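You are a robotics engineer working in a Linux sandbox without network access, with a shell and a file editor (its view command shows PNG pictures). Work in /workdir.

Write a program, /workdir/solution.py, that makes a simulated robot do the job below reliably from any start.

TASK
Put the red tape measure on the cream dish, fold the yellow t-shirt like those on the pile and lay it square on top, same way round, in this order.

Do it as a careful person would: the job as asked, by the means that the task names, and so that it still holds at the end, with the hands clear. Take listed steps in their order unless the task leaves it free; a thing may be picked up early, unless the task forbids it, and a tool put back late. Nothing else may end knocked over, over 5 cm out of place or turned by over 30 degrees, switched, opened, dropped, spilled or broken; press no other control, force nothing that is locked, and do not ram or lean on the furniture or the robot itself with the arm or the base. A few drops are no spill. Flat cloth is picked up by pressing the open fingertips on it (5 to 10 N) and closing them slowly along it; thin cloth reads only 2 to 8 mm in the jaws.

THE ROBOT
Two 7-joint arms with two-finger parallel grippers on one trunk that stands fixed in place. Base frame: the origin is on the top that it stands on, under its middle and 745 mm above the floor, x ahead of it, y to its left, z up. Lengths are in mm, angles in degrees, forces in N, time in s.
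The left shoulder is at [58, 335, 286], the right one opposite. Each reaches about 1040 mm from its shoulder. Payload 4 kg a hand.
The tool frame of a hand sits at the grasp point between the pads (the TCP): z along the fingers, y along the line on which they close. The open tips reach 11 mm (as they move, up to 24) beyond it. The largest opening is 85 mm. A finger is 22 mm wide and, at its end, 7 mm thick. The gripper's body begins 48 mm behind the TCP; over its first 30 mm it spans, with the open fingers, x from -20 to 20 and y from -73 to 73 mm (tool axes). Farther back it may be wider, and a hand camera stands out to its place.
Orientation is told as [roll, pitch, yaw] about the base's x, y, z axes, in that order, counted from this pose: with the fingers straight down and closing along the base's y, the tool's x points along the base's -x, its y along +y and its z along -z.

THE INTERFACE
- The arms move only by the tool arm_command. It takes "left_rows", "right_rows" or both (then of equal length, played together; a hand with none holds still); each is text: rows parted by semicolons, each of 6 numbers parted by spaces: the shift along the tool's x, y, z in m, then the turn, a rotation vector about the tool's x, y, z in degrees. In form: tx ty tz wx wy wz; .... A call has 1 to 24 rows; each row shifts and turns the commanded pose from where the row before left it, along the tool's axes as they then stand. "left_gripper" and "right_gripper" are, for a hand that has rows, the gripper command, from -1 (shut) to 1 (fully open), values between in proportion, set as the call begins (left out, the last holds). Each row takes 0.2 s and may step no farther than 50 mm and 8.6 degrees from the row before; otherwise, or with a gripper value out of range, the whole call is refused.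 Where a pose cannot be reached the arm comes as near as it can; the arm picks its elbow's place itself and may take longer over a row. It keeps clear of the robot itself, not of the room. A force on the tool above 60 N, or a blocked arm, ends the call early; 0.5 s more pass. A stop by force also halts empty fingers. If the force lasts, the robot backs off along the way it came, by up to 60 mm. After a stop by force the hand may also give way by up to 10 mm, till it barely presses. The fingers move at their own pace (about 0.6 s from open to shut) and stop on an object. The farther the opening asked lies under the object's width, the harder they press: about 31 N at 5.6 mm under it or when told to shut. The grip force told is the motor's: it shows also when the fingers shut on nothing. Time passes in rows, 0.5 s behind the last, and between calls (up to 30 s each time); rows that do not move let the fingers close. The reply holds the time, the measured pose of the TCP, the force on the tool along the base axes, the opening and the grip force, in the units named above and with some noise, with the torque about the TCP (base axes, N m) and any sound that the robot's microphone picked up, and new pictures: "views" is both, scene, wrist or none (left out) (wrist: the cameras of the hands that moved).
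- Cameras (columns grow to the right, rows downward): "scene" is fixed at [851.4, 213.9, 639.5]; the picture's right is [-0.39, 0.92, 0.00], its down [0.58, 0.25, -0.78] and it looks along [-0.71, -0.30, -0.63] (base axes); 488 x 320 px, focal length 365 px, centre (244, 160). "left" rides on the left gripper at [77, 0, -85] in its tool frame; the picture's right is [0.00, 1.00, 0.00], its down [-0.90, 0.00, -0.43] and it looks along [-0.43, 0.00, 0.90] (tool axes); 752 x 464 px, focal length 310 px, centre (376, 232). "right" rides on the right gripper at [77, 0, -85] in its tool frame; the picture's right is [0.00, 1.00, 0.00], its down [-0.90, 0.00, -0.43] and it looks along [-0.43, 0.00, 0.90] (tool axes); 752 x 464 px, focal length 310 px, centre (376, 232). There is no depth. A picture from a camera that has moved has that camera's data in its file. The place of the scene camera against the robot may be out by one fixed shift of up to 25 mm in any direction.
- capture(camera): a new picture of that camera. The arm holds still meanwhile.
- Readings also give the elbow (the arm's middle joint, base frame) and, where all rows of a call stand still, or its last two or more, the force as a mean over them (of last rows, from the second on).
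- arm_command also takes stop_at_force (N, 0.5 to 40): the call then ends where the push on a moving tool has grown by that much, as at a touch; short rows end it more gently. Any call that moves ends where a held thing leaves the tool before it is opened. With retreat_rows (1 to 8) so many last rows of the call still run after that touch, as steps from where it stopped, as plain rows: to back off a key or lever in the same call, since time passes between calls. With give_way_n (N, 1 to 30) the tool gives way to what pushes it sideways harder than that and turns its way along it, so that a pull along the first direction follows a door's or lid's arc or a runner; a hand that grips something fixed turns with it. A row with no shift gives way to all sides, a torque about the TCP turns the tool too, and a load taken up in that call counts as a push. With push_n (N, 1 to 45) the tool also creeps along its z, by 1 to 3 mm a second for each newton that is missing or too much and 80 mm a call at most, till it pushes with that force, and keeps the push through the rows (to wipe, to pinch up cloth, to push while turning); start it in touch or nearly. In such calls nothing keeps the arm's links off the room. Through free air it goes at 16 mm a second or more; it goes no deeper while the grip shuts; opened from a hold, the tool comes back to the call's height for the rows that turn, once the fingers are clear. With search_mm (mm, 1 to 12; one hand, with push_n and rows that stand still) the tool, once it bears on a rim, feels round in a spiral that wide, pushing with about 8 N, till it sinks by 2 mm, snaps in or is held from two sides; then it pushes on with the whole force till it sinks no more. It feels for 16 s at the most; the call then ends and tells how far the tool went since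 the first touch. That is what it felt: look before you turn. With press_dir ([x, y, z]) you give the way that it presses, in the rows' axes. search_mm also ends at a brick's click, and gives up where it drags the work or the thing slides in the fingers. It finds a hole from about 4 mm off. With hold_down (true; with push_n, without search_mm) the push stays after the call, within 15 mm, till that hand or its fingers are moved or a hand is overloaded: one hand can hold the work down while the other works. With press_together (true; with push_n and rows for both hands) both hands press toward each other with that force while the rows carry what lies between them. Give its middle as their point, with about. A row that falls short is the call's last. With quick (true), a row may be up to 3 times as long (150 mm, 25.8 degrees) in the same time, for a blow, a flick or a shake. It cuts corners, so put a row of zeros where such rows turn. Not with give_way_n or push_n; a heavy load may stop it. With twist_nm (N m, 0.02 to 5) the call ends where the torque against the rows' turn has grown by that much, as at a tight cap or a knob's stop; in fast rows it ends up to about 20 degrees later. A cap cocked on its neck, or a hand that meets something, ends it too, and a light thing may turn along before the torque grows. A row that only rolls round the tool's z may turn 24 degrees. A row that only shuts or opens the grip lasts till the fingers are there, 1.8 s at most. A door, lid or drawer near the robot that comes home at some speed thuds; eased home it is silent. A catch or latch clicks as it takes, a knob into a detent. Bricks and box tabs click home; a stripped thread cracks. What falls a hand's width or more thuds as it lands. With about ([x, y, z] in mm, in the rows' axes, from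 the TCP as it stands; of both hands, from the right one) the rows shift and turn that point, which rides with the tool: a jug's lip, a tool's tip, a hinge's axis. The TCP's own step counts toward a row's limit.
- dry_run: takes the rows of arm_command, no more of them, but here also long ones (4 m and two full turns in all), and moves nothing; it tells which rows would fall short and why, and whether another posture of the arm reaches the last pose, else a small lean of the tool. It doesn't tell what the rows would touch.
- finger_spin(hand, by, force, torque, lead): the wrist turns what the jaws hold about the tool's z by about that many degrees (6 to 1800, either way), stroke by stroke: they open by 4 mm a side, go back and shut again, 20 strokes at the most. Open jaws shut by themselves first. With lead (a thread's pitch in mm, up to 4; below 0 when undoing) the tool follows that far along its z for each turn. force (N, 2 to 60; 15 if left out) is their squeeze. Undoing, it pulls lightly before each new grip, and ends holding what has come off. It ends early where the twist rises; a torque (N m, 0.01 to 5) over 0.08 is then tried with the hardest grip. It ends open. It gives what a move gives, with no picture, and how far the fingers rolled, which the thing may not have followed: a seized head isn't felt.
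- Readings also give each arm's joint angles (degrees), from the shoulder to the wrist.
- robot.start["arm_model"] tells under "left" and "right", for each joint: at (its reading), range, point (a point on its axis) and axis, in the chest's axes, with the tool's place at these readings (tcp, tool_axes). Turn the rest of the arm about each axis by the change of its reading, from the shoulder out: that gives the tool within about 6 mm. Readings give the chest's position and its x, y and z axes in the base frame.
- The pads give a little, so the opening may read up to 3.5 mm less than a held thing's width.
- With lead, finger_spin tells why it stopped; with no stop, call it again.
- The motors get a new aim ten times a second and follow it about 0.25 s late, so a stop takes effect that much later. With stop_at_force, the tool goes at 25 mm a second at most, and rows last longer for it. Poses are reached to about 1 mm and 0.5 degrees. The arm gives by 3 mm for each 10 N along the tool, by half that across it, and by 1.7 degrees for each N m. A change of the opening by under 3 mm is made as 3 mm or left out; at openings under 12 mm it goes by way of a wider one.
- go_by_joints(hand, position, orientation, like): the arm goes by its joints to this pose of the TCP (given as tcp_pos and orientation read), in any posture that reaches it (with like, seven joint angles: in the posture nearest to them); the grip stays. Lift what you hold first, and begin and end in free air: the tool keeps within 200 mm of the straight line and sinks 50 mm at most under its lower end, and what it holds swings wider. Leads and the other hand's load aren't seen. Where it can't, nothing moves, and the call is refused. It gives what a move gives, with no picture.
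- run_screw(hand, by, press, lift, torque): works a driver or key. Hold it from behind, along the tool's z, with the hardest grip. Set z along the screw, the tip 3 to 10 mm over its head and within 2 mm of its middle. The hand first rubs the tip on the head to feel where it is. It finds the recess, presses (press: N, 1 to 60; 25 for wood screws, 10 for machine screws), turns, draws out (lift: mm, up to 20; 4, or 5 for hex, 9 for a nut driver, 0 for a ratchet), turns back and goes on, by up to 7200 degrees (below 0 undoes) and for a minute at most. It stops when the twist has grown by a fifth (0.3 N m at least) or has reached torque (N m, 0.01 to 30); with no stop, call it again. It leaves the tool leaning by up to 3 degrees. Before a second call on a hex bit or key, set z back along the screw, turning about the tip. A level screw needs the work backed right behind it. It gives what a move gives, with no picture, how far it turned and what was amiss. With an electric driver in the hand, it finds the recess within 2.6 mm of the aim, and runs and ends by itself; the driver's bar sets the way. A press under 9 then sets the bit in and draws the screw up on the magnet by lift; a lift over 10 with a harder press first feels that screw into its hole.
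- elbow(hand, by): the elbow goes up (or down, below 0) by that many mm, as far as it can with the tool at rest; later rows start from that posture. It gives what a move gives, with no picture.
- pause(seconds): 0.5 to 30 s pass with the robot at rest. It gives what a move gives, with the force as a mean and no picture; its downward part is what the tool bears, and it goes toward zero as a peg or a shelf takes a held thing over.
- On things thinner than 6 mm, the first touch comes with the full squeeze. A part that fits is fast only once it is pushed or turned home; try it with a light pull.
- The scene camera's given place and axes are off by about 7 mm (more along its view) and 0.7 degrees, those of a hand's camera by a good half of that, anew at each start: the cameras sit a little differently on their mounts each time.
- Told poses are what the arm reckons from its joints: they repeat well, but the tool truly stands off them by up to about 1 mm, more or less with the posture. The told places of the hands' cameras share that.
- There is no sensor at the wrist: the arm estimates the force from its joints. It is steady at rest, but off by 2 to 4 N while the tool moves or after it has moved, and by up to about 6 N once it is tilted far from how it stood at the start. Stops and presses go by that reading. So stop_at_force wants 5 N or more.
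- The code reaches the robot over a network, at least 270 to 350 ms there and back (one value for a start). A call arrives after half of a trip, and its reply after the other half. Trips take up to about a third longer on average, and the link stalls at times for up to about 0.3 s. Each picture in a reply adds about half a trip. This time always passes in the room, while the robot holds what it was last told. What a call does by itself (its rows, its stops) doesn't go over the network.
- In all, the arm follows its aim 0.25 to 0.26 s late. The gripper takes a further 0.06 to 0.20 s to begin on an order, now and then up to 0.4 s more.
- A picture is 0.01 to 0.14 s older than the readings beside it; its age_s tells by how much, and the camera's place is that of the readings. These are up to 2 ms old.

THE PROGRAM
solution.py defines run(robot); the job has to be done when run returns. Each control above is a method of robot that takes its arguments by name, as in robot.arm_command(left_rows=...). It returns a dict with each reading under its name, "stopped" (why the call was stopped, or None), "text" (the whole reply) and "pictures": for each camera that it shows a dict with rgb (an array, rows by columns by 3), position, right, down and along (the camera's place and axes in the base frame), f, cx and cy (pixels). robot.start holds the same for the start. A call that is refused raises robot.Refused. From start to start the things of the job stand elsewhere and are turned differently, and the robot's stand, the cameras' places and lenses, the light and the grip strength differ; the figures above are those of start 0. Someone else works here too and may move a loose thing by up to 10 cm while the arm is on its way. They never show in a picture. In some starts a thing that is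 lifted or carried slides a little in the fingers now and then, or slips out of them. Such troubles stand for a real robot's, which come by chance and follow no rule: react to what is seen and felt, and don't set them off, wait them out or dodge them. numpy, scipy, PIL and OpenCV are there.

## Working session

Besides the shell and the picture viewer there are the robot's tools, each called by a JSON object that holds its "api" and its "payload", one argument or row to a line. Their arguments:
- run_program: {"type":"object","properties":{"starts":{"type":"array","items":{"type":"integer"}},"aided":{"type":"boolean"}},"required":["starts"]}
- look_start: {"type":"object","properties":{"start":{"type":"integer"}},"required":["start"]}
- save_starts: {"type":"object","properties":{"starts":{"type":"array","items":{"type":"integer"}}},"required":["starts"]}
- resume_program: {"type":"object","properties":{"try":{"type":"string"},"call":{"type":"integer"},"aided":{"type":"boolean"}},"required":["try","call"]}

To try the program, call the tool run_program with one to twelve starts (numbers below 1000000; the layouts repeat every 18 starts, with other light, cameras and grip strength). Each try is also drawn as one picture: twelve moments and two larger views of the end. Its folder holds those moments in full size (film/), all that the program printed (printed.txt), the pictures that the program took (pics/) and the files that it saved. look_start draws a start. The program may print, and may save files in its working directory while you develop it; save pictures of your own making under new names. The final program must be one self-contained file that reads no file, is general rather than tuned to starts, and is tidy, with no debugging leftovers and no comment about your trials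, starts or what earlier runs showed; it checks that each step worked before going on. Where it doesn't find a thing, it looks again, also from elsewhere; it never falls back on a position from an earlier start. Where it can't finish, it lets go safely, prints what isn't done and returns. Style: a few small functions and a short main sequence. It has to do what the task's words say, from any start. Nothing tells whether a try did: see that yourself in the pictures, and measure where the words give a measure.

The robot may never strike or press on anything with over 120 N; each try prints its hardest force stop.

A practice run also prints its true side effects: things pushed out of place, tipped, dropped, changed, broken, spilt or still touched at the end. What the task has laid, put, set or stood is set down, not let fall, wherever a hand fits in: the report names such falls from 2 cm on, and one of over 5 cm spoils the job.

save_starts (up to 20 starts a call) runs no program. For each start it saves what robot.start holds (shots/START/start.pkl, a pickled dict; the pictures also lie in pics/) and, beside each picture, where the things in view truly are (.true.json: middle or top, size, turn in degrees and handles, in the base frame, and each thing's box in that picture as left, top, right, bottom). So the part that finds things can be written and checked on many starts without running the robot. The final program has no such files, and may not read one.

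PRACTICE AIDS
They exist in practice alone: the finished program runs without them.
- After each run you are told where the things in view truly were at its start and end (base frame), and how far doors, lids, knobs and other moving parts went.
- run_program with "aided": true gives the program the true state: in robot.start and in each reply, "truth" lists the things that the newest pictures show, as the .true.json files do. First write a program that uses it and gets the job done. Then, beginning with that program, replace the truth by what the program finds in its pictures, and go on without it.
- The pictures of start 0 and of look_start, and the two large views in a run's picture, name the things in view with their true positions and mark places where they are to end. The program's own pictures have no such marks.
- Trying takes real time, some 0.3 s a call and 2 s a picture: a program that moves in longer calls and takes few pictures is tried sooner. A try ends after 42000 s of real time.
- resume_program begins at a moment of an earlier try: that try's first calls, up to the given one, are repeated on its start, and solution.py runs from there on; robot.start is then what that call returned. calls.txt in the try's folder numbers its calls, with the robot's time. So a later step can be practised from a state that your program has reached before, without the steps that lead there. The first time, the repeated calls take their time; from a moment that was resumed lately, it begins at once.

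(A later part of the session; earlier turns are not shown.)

```bash
cd /workdir && sed -n 1040,1546p solution.py
```

```text
    way = unit(goal - job.dish)
    options = [choice for hand in (LEFT, RIGHT)
               for choice in half_turns({hand: [pose(spot - 65 * way, 9, heading(way)) for spot in (job.dish, goal)]})]
    (hand, path), = arms.easiest(options).items()
    yaw = path[0, 3]
    behind = hover_over(job, hand, View.dishes, job.dish, -20 * way, yaw) - PUSH_FROM * way
    arms.move({hand: [pose(behind, height, yaw) for height in (100, 55, 36)]}, 60)
    arms.move({hand: [pose(behind, 9, yaw)]}, stop_at_force=8)
    if arms.poses[hand, 2] > DISH_HEIGHT - 6:
        raise Setback("the fingers came down on something")
    job.dish = goal
    arms.move({hand: [pose(goal - back * way, 9, yaw) for back in (DISH_RADIUS + 2, PUSH_FROM)]}, step=16)


# ---------------------------------------------------------------- the shirt's stages and the room that they need

SHAPES = {"flat": garment(OPEN_SIDE, OPEN_SIDE), "plus open": garment(OPEN_SIDE, FOLDED_SIDE),
          "minus open": garment(FOLDED_SIDE, OPEN_SIDE), "strip": garment(FOLDED_SIDE, FOLDED_SIDE),
          "packet": garment(PACKET_SIDE, PACKET_SIDE) * (1, 1.06)}
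AFTER_FOLD = {"flat": {1: "minus open", -1: "plus open"}, "plus open": {1: "strip"}, "minus open": {-1: "strip"}}
HEM = [(x, LENGTH)
       for x in range(-150, 151, 15)] + list(product((-HEM_HALF, HEM_HALF), range(LENGTH - 120, LENGTH, 15)))
CUFF_LINE = 165  # where the hands end, along the shirt, when they lay it down by its sleeves
TAIL_LENGTH = 370
BITE, FOLD_LINE, SEAM_GRIP, HAND_GAP = 24, 86, 365, 142
HEM_BITE, HEM_LANDING, PACKET_GRIP, PACKET_GAP = 24, 48, 82, 128
# The packet's way on to the pile: how far along the pile, how high, and how far the fingers lean back.
ON_TO_PILE = ((255, 235, 15), (257, 188, 15), (208, 183, 17), (160, 170, 21),
              (118, 142, 27), (89, 104, 33), (75, 74, 35))
PULLS, SLACKS = (0, 35, 55, 75, 95), (0, 50)
PATS = [(x, y) for y in (155, 112, 70, 34) for x in (-22, 22)]
SMOOTHING, SMOOTH_LEAN, SMOOTH_PRESS = [(0, 98), (-55, 92), (55, 92)], -12, 8
DRAG_PRICE, PUSH_PRICE = 4, 5

Shirt = namedtuple("Shirt", "stage frame outline")


def both(x, *ys):
    return [[(x, y), (-x, y)] for y in ys]


def find_hem(outline, expected):
    """The shirt's frame as its two squarest corners give it, and how far its lower part is from that."""
    tree, found = cKDTree(outline), []
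    for direction in range(0, 360, 10):
        plus, minus = corner(outline, direction - 45), corner(outline, direction + 45)
        frame = shifted(np.array([*(plus + minus)[:2] / 2, heading(plus - minus) + 90]), (0, -LENGTH))
        found.append((frame, tree.query(place(frame, HEM))[0].mean()))
    return min(found, key=lambda hem: hem[1] + min(abs(wrap(hem[0][2] - expected)) / 10, 8))


def recognise(job, outline, printed, stages, direction):
    """The shirt, at one of the stages that are expected of it or else at an earlier one."""
    hem, misfit = find_hem(outline, direction)
    fits = [(*fit(job.table, outline, SHAPES[stage], [direction]), stage) for stage in stages]
    fits.append((*fit(job.table, outline, SHAPES["flat"], [direction, hem[2]]), "face up" if printed else "flat"))
    frame, agreement, stage = max(fits, key=lambda found: found[1])
    turned_over, kept = (handling(hem[None], both(across, LENGTH), [job.plus_hand])[0]
                         for across in (-HEM_HALF, HEM_HALF))
    enough = 0.9 if stage == "flat" and stage not in stages else 0.72
    if agreement > enough and not (stage == "face up" and turned_over < kept):
        return Shirt(stage, frame, outline)
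    hem_out = misfit < 9.5 and np.ptp(local(hem, outline)[:, 0]) > 2 * HEM_HALF + 50
    return Shirt("hem out" if hem_out else "crumpled", hem, outline)


def examine(job, frame, spots=((0, 110), (0, 350)), stages=()):
    """Looks at these spots of the frame, and at others until the whole shirt has been seen."""
    chart, spots, elsewhere = Chart(job.table), list(place(frame, spots)), job.table.lookouts()
    middle = np.mean(spots, 0)
    for _ in range(12):
        chart.add(job.arms.look(spots.pop(0)), 12 if "packet" in stages else 5)
        outline, unseen, printed = chart.garment_near(middle)
        if not spots:
            spots = [elsewhere.pop()] if outline is None and elsewhere else list(unseen[len(unseen) // 2:][:1])
        if not spots:
            break
    if outline is None:
        raise Setback("the t-shirt was not found")
    job.shirt = recognise(job, outline, printed, stages, frame[2])


def tail_need(job, frames):
    holder, off_centre = 1 - job.plus_hand, norm(place(frames, (0, TAIL_LENGTH / 2)) - (350, 0), axis=-1)
    return (job.table.crowding(frames, np.vstack(both(70, 120, TAIL_LENGTH + 50)))
            + handling(frames, [[(0, 0), (0, TAIL_LENGTH)]], [holder])
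            + remoteness(holder, place(frames, (0, TAIL_LENGTH + 80))) + off_centre / 1000)


def trailing_need(job, frames, slack):
    """Where the table is shallow, the hands come back by the slack before they set the sleeves down."""
    zone = np.vstack(both(225, CUFF_LINE + slack / 2 - 10) + both(HEM_HALF + 15, LENGTH + 35))
    holds = both(215, CUFF_LINE + (slack or -20), LENGTH + 100) + both(HEM_HALF, LENGTH)
    crowding = job.table.crowding(frames, zone) + job.table.crowding(frames, zone + (0, 90), True)
    return crowding + handling(frames, holds) + slack / 10


def hem_out_need(job, frames):
    toward_robot = np.maximum(-vec(frames[:, 2])[:, 0], 0)
    return np.min([trailing_need(job, frames, slack) for slack in SLACKS], 0) + 3 * toward_robot


def side_need(job, frames, stage, side):
    zone = np.array([(-70, 45), (128, 60), (262, 105), (178, SEAM_GRIP), (155, LENGTH), (-70, LENGTH)]) * (side, 1)
    holds = np.array([[CUFF, (HEM_HALF, SEAM_GRIP)], [(-70, CUFF[1]), (10, SEAM_GRIP)]]) * (side, 1)
    later = fold_need(job, frames, AFTER_FOLD[stage][side])
    after_drag = DRAG_PRICE + np.sqrt(later) / (4 if stage == "flat" else 1.2)
    return job.table.crowding(frames, zone) + handling(frames, holds) + np.minimum(later, after_drag)


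def packet_need(job, frames):
    """On the way from these frames to the pile the hands are so close that one camera has to face outward."""
    across = SIDE[job.plus_hand] * 100
    there, on_pile = place(frames[:, None], both(across, -35)[0]), place(job.pile, both(-across, 50)[0])
    return np.maximum(np.maximum(outward_twists(there), outward_twists(on_pile)).min(-1) - 125, 0) / 4


def half_fold_need(job, frames, pull):
    """The hem may pull the strip a little way, so that the shoulders come to lie on the table."""
    pulled = np.vstack(both(HALF_WIDTH, max(pull - 12, 0) - 12, pull + LENGTH))
    holds = both(HAND_GAP / 2, pull - 35, LENGTH)
    packets = np.c_[place(frames, (0, pull)), frames[:, 2]]
    return (2 * job.table.crowding(frames, pulled) + handling(frames, holds, [job.plus_hand])
            + packet_need(job, packets) + pull / 50)


def fold_need(job, frames, stage):
    """How much room the folds that are still to come lack, with the shirt in each of the frames."""
    if stage in AFTER_FOLD:
        return np.min([side_need(job, frames, stage, side) for side in AFTER_FOLD[stage]], 0)
    return np.min([half_fold_need(job, frames, pull) for pull in PULLS], 0)


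def flat_need(job, frames):
    swept = np.vstack(both(100, -70) + both(CUFF[0], 20, CUFF[1]) + both(HEM_HALF, LENGTH + 20))
    holding = sum(handling(frames, both(HEM_HALF - 15, y), [job.plus_hand], LENGTH - 10 - y) for y in (0, LENGTH - 10))
    off_table = lack(20 - job.table.margin(place(frames[:, None], both(HEM_HALF - 15, LENGTH)[0]))).sum(-1) / 4
    return (job.table.crowding(frames, swept, True) / 3 + holding + off_table
            + packet_need(job, frames) / 2 + fold_need(job, frames, "flat"))


def site(job, need):
    return job.table.best_site(lambda frames: need(job, frames))


def push_need(table, starts, goals, shirt):
    """How hard it is to push the dish straight from the starts to the goals, past the shirt."""
    middle, radius = cv2.minEnclosingCircle(shirt.outline.astype(np.float32))
    others = [(*middle, radius - 10), *(disc
                                        for name, discs in table.things.items() if name != "dish" for disc in discs)]
    way, track = unit(goals - starts), np.linspace(starts, goals, 12)
    fingers = np.array([starts - PUSH_FROM * way, goals - DISH_RADIUS * way])
    gaps = np.vstack([np.minimum(clearance(track, others), table.margin(track)) - DISH_RADIUS,
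                      clearance(fingers, others) - 30])
    return lack(12 - gaps).sum(0) + np.minimum(remoteness(LEFT, fingers).sum(0), remoteness(RIGHT, fingers).sum(0)) / 2


def dish_parking(job):
    """Where the dish has to wait so that the shirt can be spread out; its own place if that will do."""
    def sites(*dishes):
        job.table.things["dish"] = [(*dish, DISH_RADIUS) for dish in dishes]
        return [site(job, need) for need in (tail_need, hem_out_need, flat_need)]

    spots = job.table.spots(15)
    pushing = push_need(job.table, job.dish, spots, job.shirt) + push_need(job.table, spots, job.dish, job.shirt)
    nearness = sum(lack(420 - norm(spots - place(frame, (0, LENGTH / 2)), axis=1)) / 20 for frame, _ in sites()[1:])
    best = np.argmin(pushing + nearness + norm(spots - job.dish, axis=1) / 200)
    parked_cost, home_cost = (sum(cost for _, cost in sites(dish)) for dish in (spots[best], job.dish))
    return spots[best] if parked_cost + pushing[best] + PUSH_PRICE < home_cost else job.dish


# ---------------------------------------------------------------- spreading the shirt out

def trailing_tip(table, view, tail):
    """The tip that hung lowest: it lies farthest behind the hand, and near the line that the hand went along."""
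    expected = place(tail, (0, TAIL_LENGTH - 90))
    points = beside_pile(table, [outline for outline, _ in view.cloths() if depth_in(outline, expected) > -50])
    across, along = local(tail, points).T
    tips = [index for index, x in enumerate(across) if along[index] == along[np.abs(across - x) < 25].max()]
    return pointing_out(points, max(tips, key=lambda index: along[index] - abs(across[index]) / 2))


def draw_out(job, tip, face_up):
    """Hangs the shirt from a tip and trails it on the table, its print up; the other hand takes the far sleeve."""
    arms, holder, tail = job.arms, 1 - job.plus_hand, site(job, tail_need)[0]
    tip, start = roomy(job.table, tip, TIP_BITE), place(tail, (0, TAIL_LENGTH))
    options = []
    for side in (90, -90):
        first = easy_yaw(holder, tip, tip[2] + side)
        turned = easy_yaw(holder, start, first + tail[2] - tip[2] - 180 * face_up - 25)
        stations = [pose(place(tail, (0, y)), height, turned)
                    for y, height in ((TAIL_LENGTH, 465), (TAIL_LENGTH - 65, 400), (0, 180))]
        options.append({holder: [pose(tip, 130, first), pose((tip[:2] + start) / 2, 470, first), *stations]})
    path = arms.easiest(options)[holder]
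    yaws = {holder: path[0][3]}
    pinch(arms, sight(arms, {holder: tip}, yaws, 8), yaws, TIP_BITE)
    arms.move({holder: path[:3]})
    arms.move({holder: path[3:]})
    end = roomy(job.table, trailing_tip(job.table, arms.look(start, HOVER), tail), TIP_BITE)
    grasp(arms, {job.plus_hand: end}, {job.plus_hand: [pose(end, 300, tail[2])]}, TIP_BITE)


def lay_by_sleeves(job):
    """Stretches the shirt between the hands and lays it down with its hem trailing."""
    arms, frame = job.arms, site(job, hem_out_need)[0]
    end = shifted(frame, (0, CUFF_LINE), 180)
    first = min((LEFT, RIGHT), key=lambda hand: handling(end[None], both(215, 0, -360), [hand])[0])
    sides = {first: 1, 1 - first: -1}

    def hanging(hand, half):
        return pose(place(end, (sides[hand] * half, -220)), 370, end[2] + 90)

    half = min(norm(np.diff(arms.poses[:, :2], axis=0)) / 2, 185)
    paths = arms.easiest(half_turns({hand: [hanging(hand, half), *sweep(end, side * 215, 290)]
                                     for hand, side in sides.items()}))
    arms.move({hand: [arms.poses[hand] + pose((0, 0), 150, 0), path[0]] for hand, path in paths.items()})
    arms.move({hand: [pose(hanging(hand, 218), 370, path[0, 3])]
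               for hand, path in paths.items()}, step=5, stop_at_force=5)
    half = norm(np.diff(arms.poses[:, :2], axis=0)) / 2 - 8
    slack = min(SLACKS, key=lambda slack: trailing_need(job, frame[None], slack)[0])
    paths = {hand: [pose(station, station[2], paths[hand][0, 3]) for station in sweep(end, side * half, 290, slack)]
             for hand, side in sides.items()}
    lay(arms, paths, stroke=[(0, 100)] if slack else EDGE_STROKE)
    examine(job, frame, [(0, 300)])
    return frame, {hand: -side for hand, side in sides.items()}


def change_grip(job, frame, sides):
    """One hand had no sleeve: it takes the tip that trails behind it, and the other hand takes what it had."""
    outline = job.shirt.outline
    sleeve = max((corner(outline, frame[2] + turn)
                  for turn in (-45, 45)), key=lambda tip: np.abs(local(frame, tip)).sum())
    grips = {hand: sleeve if side * local(frame, sleeve)[0] > 0 else corner(outline, frame[2] - 125 * side)
             for hand, side in sides.items()}
    grips = {hand: roomy(job.table, grip, TIP_BITE) for hand, grip in grips.items()}
    grasp(job.arms, grips, {hand: [] for hand in grips}, TIP_BITE)


def unfold(job):
    """From any state, gets a sleeve into each hand and the hem out on the table."""
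    stage, frame, outline = job.shirt
    if stage == "face up":
        tip = corner(outline, frame[2] - 100)
    else:
        middle = centroid(outline)
        tip = corner(outline, heading(outline[norm(outline - middle, axis=1).argmax()] - middle))
    draw_out(job, tip, stage == "face up")
    frame, sides = lay_by_sleeves(job)
    for _ in range(3):
        if job.shirt.stage == "crumpled":
            change_grip(job, frame, sides)
            frame, sides = lay_by_sleeves(job)


def lay_flat(job):
    """Lifts the shirt by the corners of its hem and lays it out at full length."""
    _, frame, outline = job.shirt
    goal = site(job, flat_need)[0]
    end = shifted(goal, (0, LENGTH - 25))
    grips = [np.array([*corner(outline, frame[2] + turn)[:2], frame[2] + 0.7 * turn]) for turn in (-45, 45)]
    grips, _ = share_out(grips, [[grip] for grip in grips])
    paths = {}
    for hand, grip in grips.items():
        across = (HEM_HALF - 17) * (1 if hand == job.plus_hand else -1)
        held = np.sign(local(frame, grip)[0]) * abs(across)
        paths[hand] = [pose(place(frame, (held, LENGTH - back)), height, frame[2] + 90)
                       for back, height in ((50, 150), (150, 440))]
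        off_table = np.clip(15 - job.table.margin(place(end, (across, 0))), 0, 30)
        paths[hand] += sweep(end, across - np.copysign(off_table, across), 395)
    paths = grasp(job.arms, grips, paths, 34)
    job.arms.move(part(paths, 0, 3))
    lay(job.arms, part(paths, 3))
    examine(job, goal, stages=["flat"])


# ---------------------------------------------------------------- folding

def side_grips(shirt, side):
    """The tip of that side's sleeve, and its seam above the hem."""
    x, y = local(shirt.frame, shirt.outline).T
    spots = [side * x - 0.35 * np.abs(y - CUFF[1]) - 1000 * (y > 220), side * x - np.abs(y - SEAM_GRIP)]
    return [np.array([*shirt.outline[merit.argmax()], shirt.frame[2] - 90 * side]) for merit in spots]


def make_room(job):
    """Drags the shirt by one side, if that is worth it for the next folds; tells whether it did."""
    stage, frame, _ = job.shirt
    least, best = fold_need(job, frame[None], stage)[0] - DRAG_PRICE, None
    for side in (1, -1):
        grips = side_grips(job.shirt, side)
        edge = np.array(grips)[:, :2]
        held = local(frame, edge) - (side * BITE, 0)
        taking = handling(frame[None], [local(frame, edge)])[0] + lack(25 - job.table.room(edge)).sum()

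        def cost(frames):
            shift = local(frame, place(frames[:, None], held)) - held
            dragging = (lack(2 * np.abs(shift[..., 1]) - side * shift[..., 0] - 10) + shift[..., 0] ** 2 / 5e4).sum(-1)
            return taking + dragging + handling(frames, [held]) + fold_need(job, frames, stage)

        if taking < least:
            goal, total = job.table.best_site(cost)
            if total < least:
                least, best = total, (grips, held, goal)
    if best is None:
        return False
    grips, held, goal = best
    goal[2] = frame[2] + wrap(goal[2] - frame[2])
    middle = held.mean(0)
    stations = np.linspace(shifted(frame, middle), shifted(goal, middle), 6)
    paths = [[pose(place(station, spot - middle), 6, station[2]) for station in stations] for spot in held]
    lay(job.arms, grasp(job.arms, *share_out(grips, paths), BITE, 3), grips[0][2] + goal[2] - frame[2])
    examine(job, goal, stages=[stage])
    return True


def fold_side(job):
    stage, frame, _ = job.shirt
    side = min(AFTER_FOLD[stage], key=lambda side: side_need(job, frame[None], stage, side)[0])
    grips, paths = side_grips(job.shirt, side), []
    for grip in grips:
        start = place(grip, (0, -BITE))
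        x, y = local(frame, start)
        paths.append(arc(start, place(frame, (2 * side * FOLD_LINE - x, y)), frame[2], 0.6, 12))
    lay(job.arms, grasp(job.arms, *share_out(grips, paths), BITE))
    examine(job, frame, stages=[AFTER_FOLD[stage][side], stage])


def span_at(shirt, length):
    """The middle of the folded shirt at that length, and how far from it the hands take hold."""
    x, y = local(shirt.frame, shirt.outline).T
    x = x[np.argsort(np.abs(y - length))[:40]]
    return (x.min() + x.max()) / 2, np.clip(np.ptp(x) / 2 - 13, 60, HAND_GAP / 2)


def shoulders_shift(job, frame):
    """How far the strip's shoulders lie from where the frame has them, as the hands see it from where they are."""
    chart, rim = Chart(job.table), resample(SHAPES["strip"], 5)
    for hand in (LEFT, RIGHT):
        chart.add(job.arms.view(hand), 5)
    outline = chart.garment_near(place(frame, (0, 50)))[0]
    if outline is None:
        return np.zeros(2)
    tree, shoulders = cKDTree(outline), place(frame, rim[rim[:, 1] < 100])

    def misfit(shifts):
        return (tree.query(shoulders + shifts[:, None])[0].clip(max=25) ** 2).mean(1)
    return minimise(misfit, np.zeros(2), (8, 8), 4)[0]


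def fold_in_half(job):
    """Brings the hem over to the shoulders."""
    shirt = job.shirt
    pull = min(PULLS, key=lambda pull: half_fold_need(job, shirt.frame[None], pull)[0])
    pulled, yaw = shifted(shirt.frame, (0, pull)), shirt.frame[2] + 90
    middle, half = span_at(shirt, LENGTH - 35)
    grips, paths = [], []
    for across in (half, -half):
        grips.append(shifted(shirt.frame, (middle + across, LENGTH)))
        start, end = place(pulled, [(middle + across, LENGTH - HEM_BITE), (across, HEM_LANDING + HEM_BITE)])
        paths.append([pose(start, 6, yaw), *arc(start, end, yaw, 0.75, 14)])
    paths = grasp(job.arms, *share_out(grips, paths, [job.plus_hand]), HEM_BITE, 4)
    rucked = max(LENGTH - HEM_BITE - local(shirt.frame, job.arms.poses)[:, 1].mean(), 0)
    job.arms.move(part(paths, 0, 9), step=36)
    shift = shoulders_shift(job, pulled)
    lay(job.arms, {hand: path[9:] + pose(shift + 0.8 * rucked * vec(pulled[2]), 0, 0) for hand, path in paths.items()})
    examine(job, pulled + (*shift, 0), [(0, 100)], ["packet", "strip"])


def collar_frame(shirt):
    """The packet's frame, as its collar's end alone gives it."""
    x, y = local(shirt.frame, shirt.outline).T
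    return shifted(shirt.frame, (span_at(shirt, PACKET_GRIP)[0], np.median(y[(np.abs(x) < 70) & (y < 100)]) - 7))


def turn_over(packet, pile, across):
    """The path that lifts the packet by its shoulders until it hangs, and draws it on to the pile over its far edge."""
    up = [pose(place(packet, (across, PACKET_GRIP + 107 * (1 - np.cos(angle)))), 8 + 173 * np.sin(angle),
               packet[2] + 90, 16 * np.cos(angle) * vec(packet[2])) for angle in np.linspace(0.14, 1.57, 6)]
    down = [pose(place(pile, (-across, along)), height, pile[2] + 90, lean * vec(pile[2]))
            for along, height, lean in ON_TO_PILE]
    return up + [pose(up[-1], down[0][2], up[-1][3])] + down


def over_pile(job, spots, turn, lean=0):
    """Brings the hand that it suits over the first of these spots on the pile; gives the hand and its poses at them."""
    stations = [pose(spot, 88, job.pile[2] + turn, lean * vec(job.pile[2])) for spot in place(job.pile, spots)]
    (hand, path), = job.arms.easiest([choice
                                      for hand in (LEFT, RIGHT) for choice in half_turns({hand: stations})]).items()
    job.arms.approach({hand: pose(path[0], 160, path[0, 3])})
    return hand, path


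def smooth_collar(job):
    """One finger pins the shirt below its collar while the other, opening, strokes out to the edge."""
    arms, (hand, path) = job.arms, over_pile(job, SMOOTHING, 90, SMOOTH_LEAN)
    for station in path:
        arms.move({hand: [arms.raised(hand, 130)]})
        arms.move({hand: [station + pose(22 * vec(job.pile[2]), 42, 0), station]}, 22)
        arms.move({hand: [station - pose((0, 0), 60, 0)]}, step=5, stop_at_force=SMOOTH_PRESS)
        for width in (43, 64, WIDE_OPEN):
            onward = arms.poses[hand] - pose(10 * vec(job.pile[2]), 2, 0)
            arms.move({hand: [onward]}, width, rest=1, push_n=SMOOTH_PRESS)
    return True


def pat_down(job):
    """Presses the folded shirt flat, from its fold to its shoulders."""
    arms, (hand, path) = job.arms, over_pile(job, PATS, 0)
    for station in path:
        arms.move({hand: [arms.raised(hand, 88), station, pose(station, 72, station[3])]})
        arms.move({hand: [pose(station, 28, station[3])]}, step=5, stop_at_force=10)
    return True


def lay_on_pile(job):
    """Takes hem and shoulders together, and turns the packet face up as it goes down on the pile."""
    locate_pile(job, place(job.pile, (0, FOLDED_LENGTH / 2)))
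    packet, half = collar_frame(job.shirt), PACKET_GAP / 2
    grips = [shifted(packet, (across, 18), 180) for across in (half, -half)]
    paths = [turn_over(packet, job.pile, across) for across in (half, -half)]
    paths = grasp(job.arms, *share_out(grips, paths, [job.plus_hand]), PACKET_GRIP - 18, 6.5, brush=14, fixed=True)
    down = within_reach(part(paths, -len(ON_TO_PILE)), -1)
    job.arms.move(part(paths, 0, -len(ON_TO_PILE)), step=32)
    job.arms.move(part(down, 0, 1), step=32)
    lay(job.arms, part(down, 1), job.pile[2] + 180, FLAP_STROKE, FLAP_OPENING)
    return True


def lies_square(job):
    """Whether the print on top is where it belongs, with nothing far out beyond the pile's edges."""
    middle = shifted(job.pile, (0, FOLDED_LENGTH / 2))
    view = job.arms.look(middle, 380)
    for outline, inside in view.cloths(PILE_HEIGHT + 5):
        rock = view.at_height(np.argwhere(view.rock(inside))[:, ::-1], PILE_HEIGHT + 12)
        if len(rock) > 30 and (np.abs(local(middle, outline)) - (HALF_WIDTH, FOLDED_LENGTH / 2)).max() < 25:
            return np.abs(local(job.pile, np.median(rock, 0)) - ROCK).max() < 25
    return False


def shift_dish(job, goal):
    return norm(goal - job.dish) < 35 or persist(job, slide_dish, 5, goal)


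def advance_shirt(job):
    """Takes the shirt one stage on from where it is; where a stage will not give way, it begins afresh."""
    stage = job.shirt.stage
    if stage == "unknown":
        examine(job, job.shirt.frame, stages=[stage for stage in job.stages[-1:] if stage in SHAPES])
        return
    if job.stages[-3:] == [stage] * 3 or stage == "hem out" and job.stages[-2:] == [stage] * 2:
        stage = "crumpled"
    job.stages.append(stage)
    try:
        if stage in ("crumpled", "face up"):
            shift_dish(job, job.parking)
            unfold(job)
        elif stage == "hem out":
            lay_flat(job)
        elif stage == "packet":
            if push_need(job.table, job.dish, job.home[None], job.shirt)[0] < 2:
                shift_dish(job, job.home)
            return lay_on_pile(job)
        elif not make_room(job):
            fold_in_half(job) if stage == "strip" else fold_side(job)
    except Setback:
        job.shirt = job.shirt._replace(stage="unknown")
        raise


def persist(job, step, turns, *details):
    """Repeats a step until it finds its work done, letting go safely after each setback."""
    in_a_row = 0
    while turns and in_a_row < 4:
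        try:
            if step(job, *details):
                return True
            in_a_row = 0
        except Setback as setback:
            print("Setback:", setback)
            let_go(job.arms)
            in_a_row += 1
        turns -= 1
    return False


def put_shirt_on_pile(job):
    if not persist(job, advance_shirt, 30):
        return False
    persist(job, smooth_collar, 2)
    persist(job, pat_down, 2)
    return persist(job, lies_square, 2)


def run(robot):
    job = Job(robot)
    if not (persist(job, survey, 2) and persist(job, put_tape_on_dish, 8)):
        print("Not done: the tape measure is not on the dish, and the t-shirt is not folded.")
        return
    job.home, job.parking = job.dish, dish_parking(job)
    if not put_shirt_on_pile(job):
        print("Not done: the t-shirt does not lie folded and square on the pile.")
    if not persist(job, tape_is_on_dish, 2):
        print("Not done: the tape measure is no longer on the dish.")
    if not shift_dish(job, job.home):
        print("Not done: the dish is not back in its place.")
    with suppress(Setback):
        job.arms.approach({})
```

View /workdir/dev/v277.png

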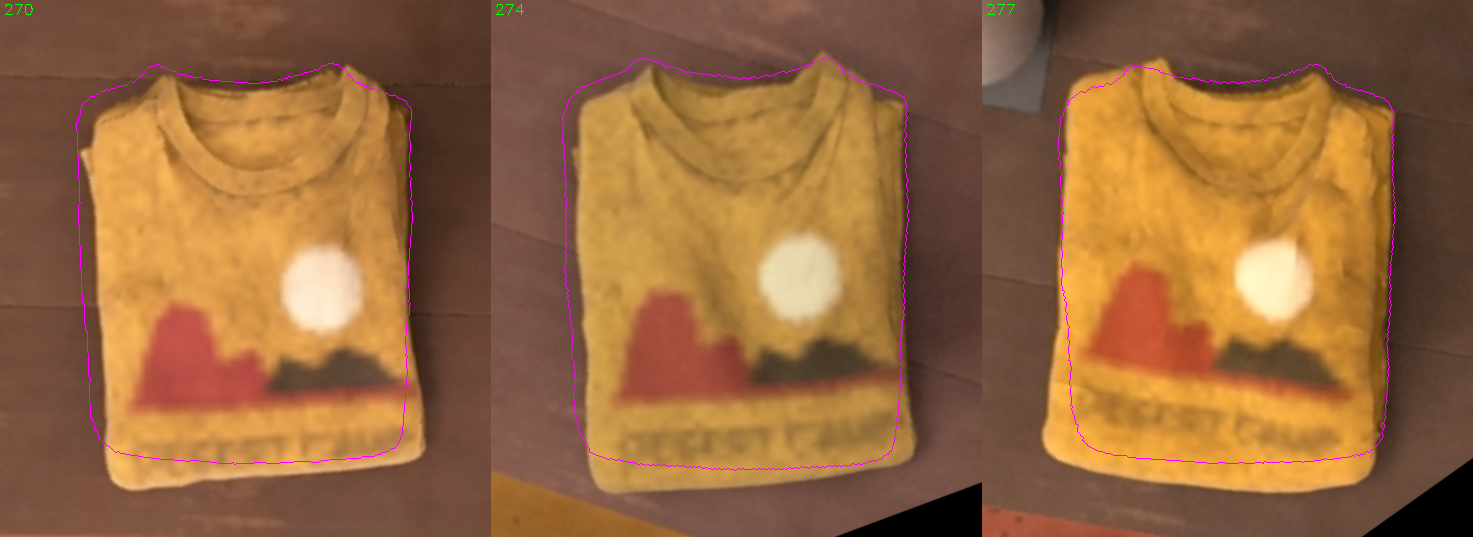

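```bash
cd /workdir && cmp solution.py dev/sol.py && echo same && ls runs | tail -2
```

```text
same
052_start280
052_start281
```

{"api": "run_program", "payload": {
  "starts": [282,283,284,285,286,287]
}}

```text
start 282: the program ran to its end; ended at 561 s after 246 calls; force stops 0; side effects: none; picture: runs/053_start282/film.png
truly, at the start (base frame, mm): red tape measure middle [339.0, 34.0, 7.0], turned -49.0 degrees; cream dish middle [219.0, 361.0, 8.0], turned -59.0 degrees; yellow t-shirt middle [241.0, -99.0, 22.0], its own corners (two of the hem, then the upper outer ends) [[235.0, -81.0, -2.0], [212.0, -144.0, -2.0], [198.0, -184.0, 2.0], [256.0, -1.0, -3.0]], the middle of its top edge [153.0, -173.0, -2.0], 24% lying open; folded yellow t-shirt middle [601.0, 249.0, 45.0]; folded yellow t-shirt middle [597.0, 253.0, 25.0]; folded yellow t-shirt middle [599.0, 245.0, 6.0]; shallow palm tray middle [367.0, 653.0, 19.0], turned 45.0 degrees
truly, at the end (base frame, mm): red tape measure middle [223.0, 356.0, 12.0], turned -49.0 degrees; cream dish middle [219.0, 361.0, 8.0], turned -59.0 degrees; yellow t-shirt middle [610.0, 243.0, 49.0], its own corners (two of the hem, then the upper outer ends) [[504.0, 269.0, 48.0], [554.0, 313.0, 47.0], [564.0, 215.0, 50.0], [620.0, 292.0, 45.0]], the middle of its top edge [514.0, 301.0, 47.0], 25% lying open; shallow palm tray middle [367.0, 653.0, 19.0], turned 45.0 degrees

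start 283: the program ran to its end; ended at 736 s after 321 calls; force stops 0; side effects: none; picture: runs/053_start283/film.png
truly, at the start (base frame, mm): red tape measure middle [363.0, 380.0, 3.0], turned -46.0 degrees; cream dish middle [345.0, 124.0, 5.0], turned -52.0 degrees; yellow t-shirt middle [159.0, -57.0, 18.0], its own corners (two of the hem, then the upper outer ends) [[154.0, -38.0, -6.0], [128.0, -100.0, -6.0], [111.0, -138.0, -2.0], [180.0, 40.0, -6.0]], the middle of its top edge [67.0, -124.0, -6.0], 24% lying open; folded yellow t-shirt middle [623.0, 370.0, 41.0]; folded yellow t-shirt middle [618.0, 375.0, 22.0]; folded yellow t-shirt middle [621.0, 366.0, 2.0]
truly, at the end (base frame, mm): red tape measure middle [347.0, 124.0, 8.0], turned -75.0 degrees; cream dish middle [347.0, 126.0, 5.0], turned -53.0 degrees; yellow t-shirt middle [624.0, 365.0, 45.0], its own corners (two of the hem, then the upper outer ends) [[528.0, 396.0, 46.0], [560.0, 434.0, 44.0], [564.0, 331.0, 46.0], [644.0, 431.0, 43.0]], the middle of its top edge [537.0, 432.0, 42.0], 25% lying open; folded yellow t-shirt middle [619.0, 372.0, 27.0]; folded yellow t-shirt middle [616.0, 375.0, 13.0]; folded yellow t-shirt middle [619.0, 366.0, 0.0]
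Setback: the tape measure was missed
Setback: stopped in row 7 (left hand): the held thing left the tool; the commanded pose is now the measured one

start 284: the program ran to its end; ended at 564 s after 254 calls; force stops 0; side effects: none; picture: runs/053_start284/film.png
truly, at the start (base frame, mm): red tape measure middle [442.0, 143.0, 5.0], turned 94.0 degrees; cream dish middle [334.0, 482.0, 6.0], turned 128.0 degrees; yellow t-shirt middle [119.0, -135.0, 20.0], its own corners (two of the hem, then the upper outer ends) [[111.0, -118.0, -4.0], [98.0, -184.0, -4.0], [90.0, -225.0, 0.0], [119.0, -36.0, -4.0]], the middle of its top edge [43.0, -221.0, -4.0], 24% lying open; folded yellow t-shirt middle [565.0, 365.0, 43.0]; folded yellow t-shirt middle [561.0, 370.0, 24.0]; folded yellow t-shirt middle [562.0, 362.0, 4.0]; shallow palm tray middle [291.0, 698.0, 17.0], turned 44.0 degrees
truly, at the end (base frame, mm): red tape measure middle [336.0, 480.0, 10.0], turned 91.0 degrees; cream dish middle [334.0, 482.0, 6.0], turned 128.0 degrees; yellow t-shirt middle [577.0, 356.0, 47.0], its own corners (two of the hem, then the upper outer ends) [[486.0, 393.0, 47.0], [536.0, 427.0, 45.0], [519.0, 337.0, 48.0], [596.0, 373.0, 44.0]], the middle of its top edge [486.0, 431.0, 46.0], 27% lying open; folded yellow t-shirt middle [564.0, 367.0, 30.0]; folded yellow t-shirt middle [560.0, 371.0, 15.0]

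start 285: the program ran to its end; ended at 656 s after 268 calls; force stops 0; side effects: none; picture: runs/053_start285/film.png
truly, at the start (base frame, mm): red tape measure middle [295.0, 275.0, 1.0], turned -143.0 degrees; cream dish middle [311.0, 460.0, 2.0], turned 123.0 degrees; yellow t-shirt middle [130.0, -78.0, 16.0], its own corners (two of the hem, then the upper outer ends) [[123.0, -60.0, -8.0], [103.0, -124.0, -8.0], [91.0, -164.0, -4.0], [140.0, 21.0, -8.0]], the middle of its top edge [45.0, -155.0, -8.0], 24% lying open; shallow palm tray middle [425.0, 704.0, 13.0], turned 36.0 degrees
truly, at the end (base frame, mm): red tape measure middle [305.0, 456.0, 6.0], turned -144.0 degrees; cream dish middle [311.0, 460.0, 2.0], turned 123.0 degrees; yellow t-shirt middle [677.0, 317.0, 43.0], its own corners (two of the hem, then the upper outer ends) [[584.0, 362.0, 42.0], [641.0, 405.0, 43.0], [616.0, 296.0, 41.0], [687.0, 355.0, 43.0]], the middle of its top edge [614.0, 404.0, 41.0], 27% lying open; folded yellow t-shirt middle [667.0, 325.0, 25.0]; folded yellow t-shirt middle [664.0, 330.0, 11.0]; shallow palm tray middle [425.0, 704.0, 13.0], turned 36.0 degrees; folded yellow t-shirt middle [665.0, 321.0, -3.0]

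start 286: the program ran to its end; ended at 576 s after 255 calls; force stops 0; side effects: none; picture: runs/053_start286/film.png
truly, at the start (base frame, mm): red tape measure middle [385.0, 259.0, 5.0], turned 72.0 degrees; cream dish middle [330.0, 417.0, 7.0], turned -61.0 degrees; yellow t-shirt middle [137.0, -94.0, 21.0], its own corners (two of the hem, then the upper outer ends) [[127.0, -78.0, -3.0], [119.0, -144.0, -3.0], [114.0, -186.0, 1.0], [130.0, 5.0, -4.0]], the middle of its top edge [67.0, -185.0, -3.0], 24% lying open; shallow palm tray middle [389.0, 721.0, 18.0], turned 38.0 degrees; folded yellow t-shirt middle [613.0, 334.0, 44.0]; folded yellow t-shirt middle [610.0, 339.0, 24.0]; folded yellow t-shirt middle [609.0, 330.0, 5.0]
truly, at the end (base frame, mm): red tape measure middle [331.0, 419.0, 10.0], turned 73.0 degrees; cream dish middle [327.0, 419.0, 7.0], turned -60.0 degrees; yellow t-shirt middle [614.0, 325.0, 47.0], its own corners (two of the hem, then the upper outer ends) [[521.0, 371.0, 50.0], [591.0, 420.0, 48.0], [569.0, 339.0, 52.0], [640.0, 376.0, 49.0]], the middle of its top edge [542.0, 400.0, 46.0], 25% lying open; folded yellow t-shirt middle [612.0, 336.0, 30.0]

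start 287: the program ran to its end; ended at 621 s after 265 calls; force stops 0; side effects: none; picture: runs/053_start287/film.png
truly, at the start (base frame, mm): red tape measure middle [94.0, -175.0, 8.0], turned 144.0 degrees; cream dish middle [504.0, -161.0, 10.0], turned 139.0 degrees; yellow t-shirt middle [200.0, 107.0, 24.0], its own corners (two of the hem, then the upper outer ends) [[215.0, 95.0, 0.0], [200.0, 160.0, 0.0], [190.0, 201.0, 4.0], [241.0, 17.0, -1.0]], the middle of its top edge [234.0, 217.0, 0.0], 24% lying open; shallow palm tray middle [615.0, -548.0, 21.0], turned -88.0 degrees; folded yellow t-shirt middle [190.0, -509.0, 47.0]; folded yellow t-shirt middle [196.0, -510.0, 27.0]
truly, at the end (base frame, mm): red tape measure middle [497.0, -166.0, 13.0], turned 134.0 degrees; cream dish middle [499.0, -164.0, 10.0], turned 131.0 degrees; yellow t-shirt middle [199.0, -514.0, 51.0], its own corners (two of the hem, then the upper outer ends) [[290.0, -470.0, 49.0], [287.0, -525.0, 51.0], [238.0, -518.0, 53.0], [217.0, -535.0, 47.0]], the middle of its top edge [306.0, -514.0, 45.0], 25% lying open; folded yellow t-shirt middle [193.0, -510.0, 34.0]; folded yellow t-shirt middle [197.0, -511.0, 19.0]; folded yellow t-shirt middle [190.0, -505.0, 5.0]; shallow palm tray middle [615.0, -548.0, 21.0], turned -88.0 degrees
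```

```bash
cd /workdir/dev && python3 un.py 053 3 0.6
```

```text
282 pile [-94  -2  95 222] end [-91  -4  91 224] beyond pile 7 hands 0 0
283 pile [-92   0  93 220] end [-91  -9  92 215] beyond pile 8 hands 0 0
284 pile [-93  -1  94 221] end [-95 -10  88 225] beyond pile 11 hands 0 0
285 pile [-92   0  93 220] end [-100   -2   93  219] beyond pile 12 hands 0 0
286 pile [-93  -2  95 222] end [-92   0  96 219] beyond pile 9 hands 0 0
287 pile [-92  -1  93 220] end [-96 -18  91 215] beyond pile 21 hands 1 1
```

View /workdir/dev/v.png

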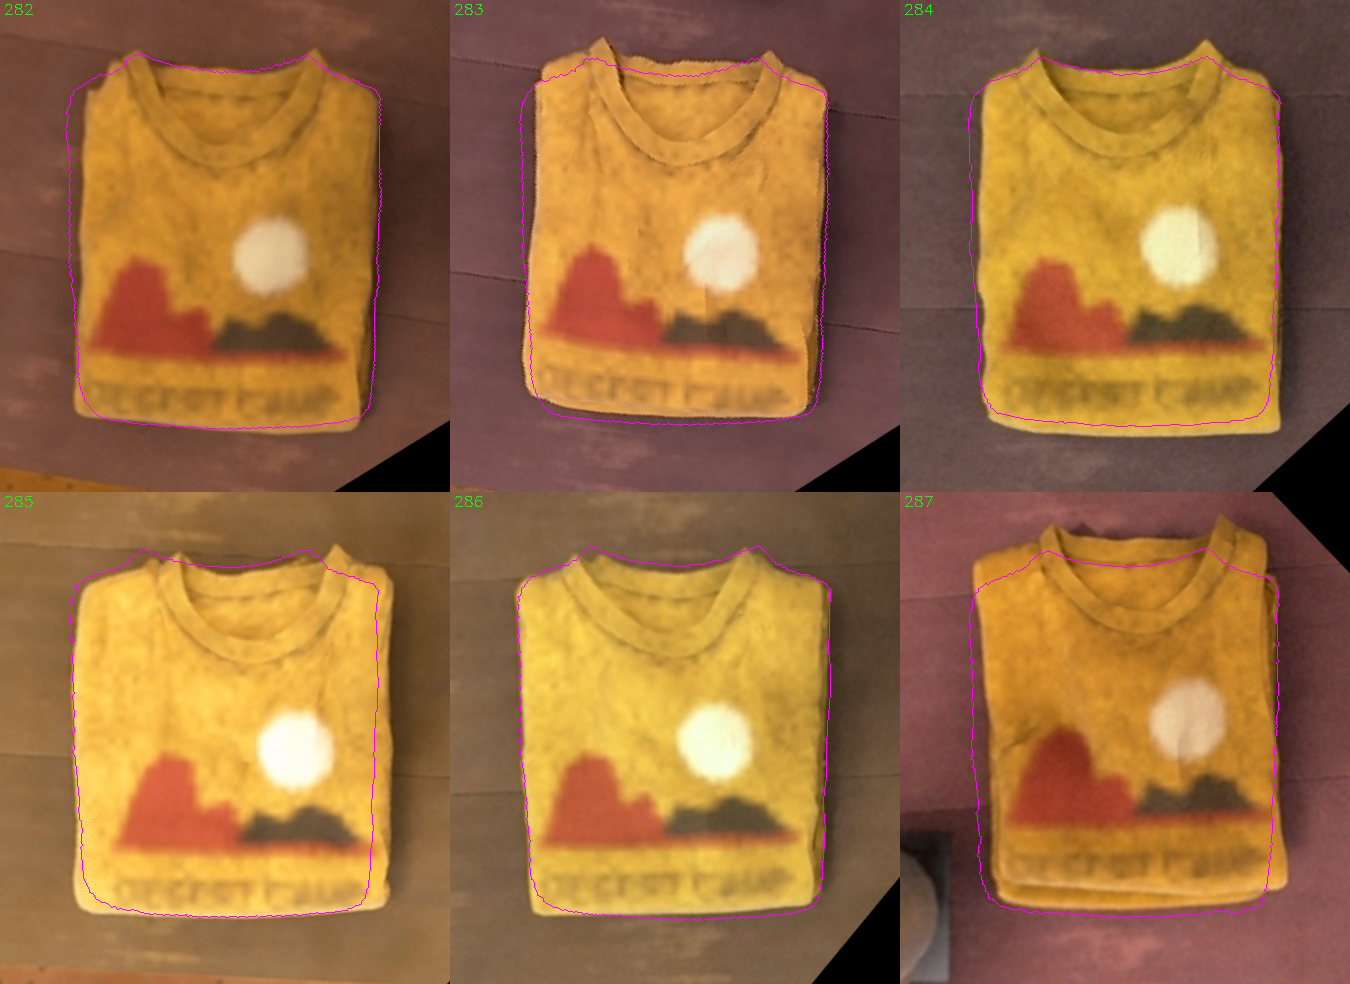

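View /workdir/runs/053_start283/film.png

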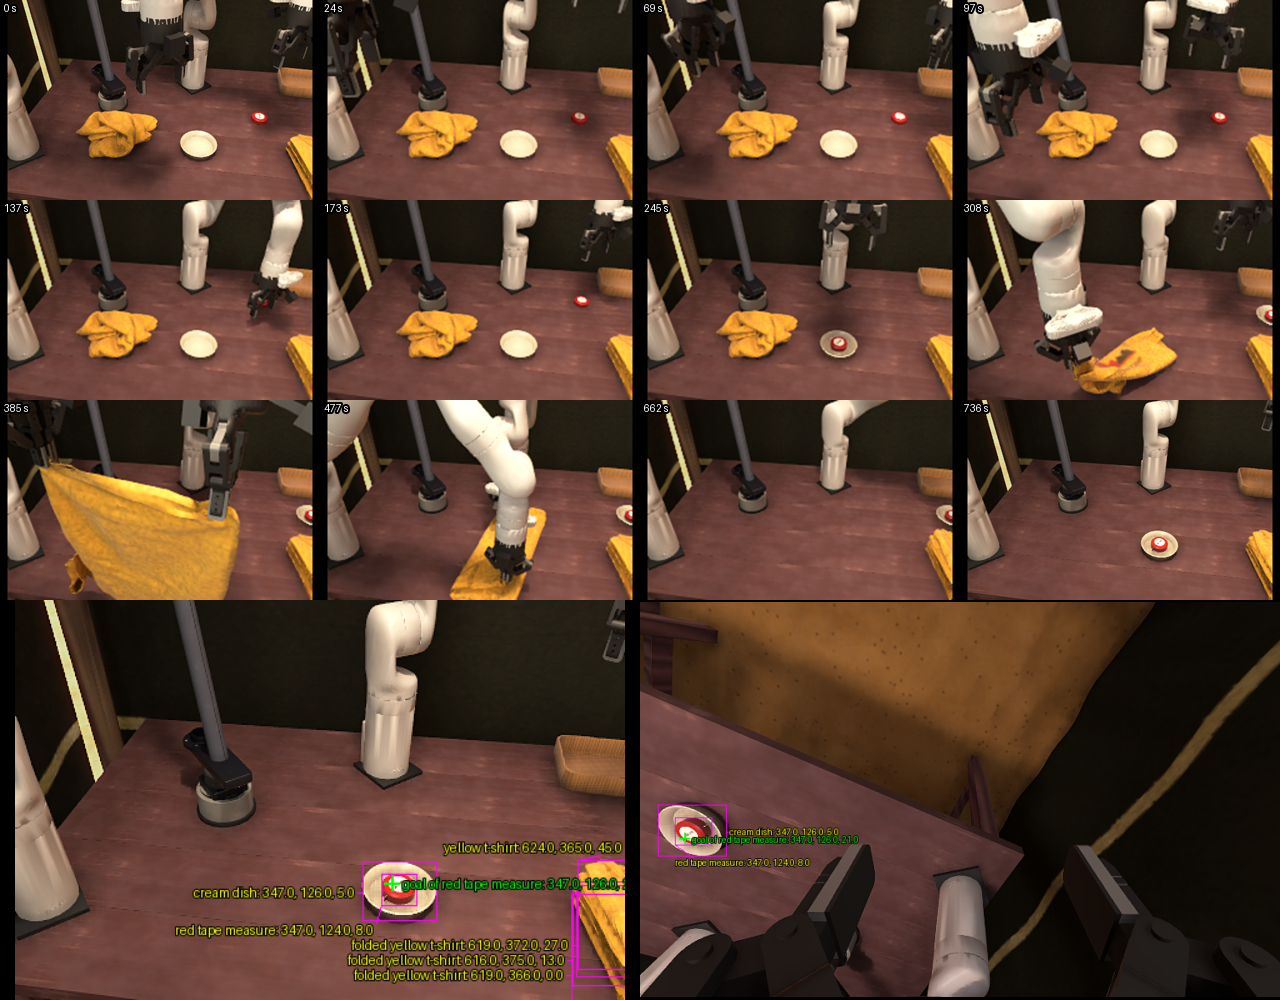

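```bash
cd /workdir && awk 'NR>=55 && NR<=105' runs/053_start283/calls.txt | cut -c1-260; cmp solution.py runs/053_start283/solution.py && cmp solution.py runs/052_start270/solution.py && echo "same program"; for d in runs/05[23]_start*; do echo "$d: $(tr '\n' '|' < $d/printed.txt)"; done
```

```text
55 133.6 s capture
56 136.6 s arm_command
57 138.5 s arm_command
58 140.2 s arm_command
59 141.3 s arm_command
60 142.4 s arm_command
61 143.9 s arm_command
62 145.0 s arm_command
63 146.5 s arm_command
64 148.8 s arm_command
65 152.5 s arm_command
66 155.4 s arm_command
67 155.8 s capture
68 159.1 s arm_command
69 159.5 s capture
70 163.5 s arm_command
71 165.6 s arm_command
72 165.9 s capture
73 169.2 s arm_command
74 169.5 s capture
75 172.9 s arm_command
76 173.4 s capture
77 175.8 s arm_command
78 177.7 s arm_command
79 179.5 s arm_command
80 181.5 s arm_command
81 182.6 s arm_command
82 184.6 s arm_command
83 185.8 s arm_command
84 186.9 s arm_command
85 188.4 s arm_command
86 189.5 s arm_command
87 190.8 s arm_command
88 192.7 s arm_command
89 196.4 s arm_command
90 198.7 s arm_command
91 199.0 s capture
92 201.6 s arm_command
93 202.0 s capture
94 206.1 s arm_command
95 208.2 s arm_command
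96 211.7 s go_by_joints
97 212.3 s capture
98 214.8 s arm_command
99 215.2 s capture
100 218.0 s arm_command
101 218.4 s capture
102 220.7 s arm_command
103 222.7 s arm_command
104 224.4 s arm_command
105 228.1 s arm_command
same program
runs/052_start270: 
runs/052_start271: 
runs/052_start272: 
runs/052_start273: 
runs/052_start274: 
runs/052_start275: Setback: the tape measure was missed|
runs/052_start276: 
runs/052_start277: Setback: a hand has lost its hold|
runs/052_start278: 
runs/052_start279: 
runs/052_start280: 
runs/052_start281: 
runs/053_start282: 
runs/053_start283: Setback: the tape measure was missed|Setback: stopped in row 7 (left hand): the held thing left the tool; the commanded pose is now the measured one|
runs/053_start284: 
runs/053_start285: 
runs/053_start286: 
runs/053_start287: 
```

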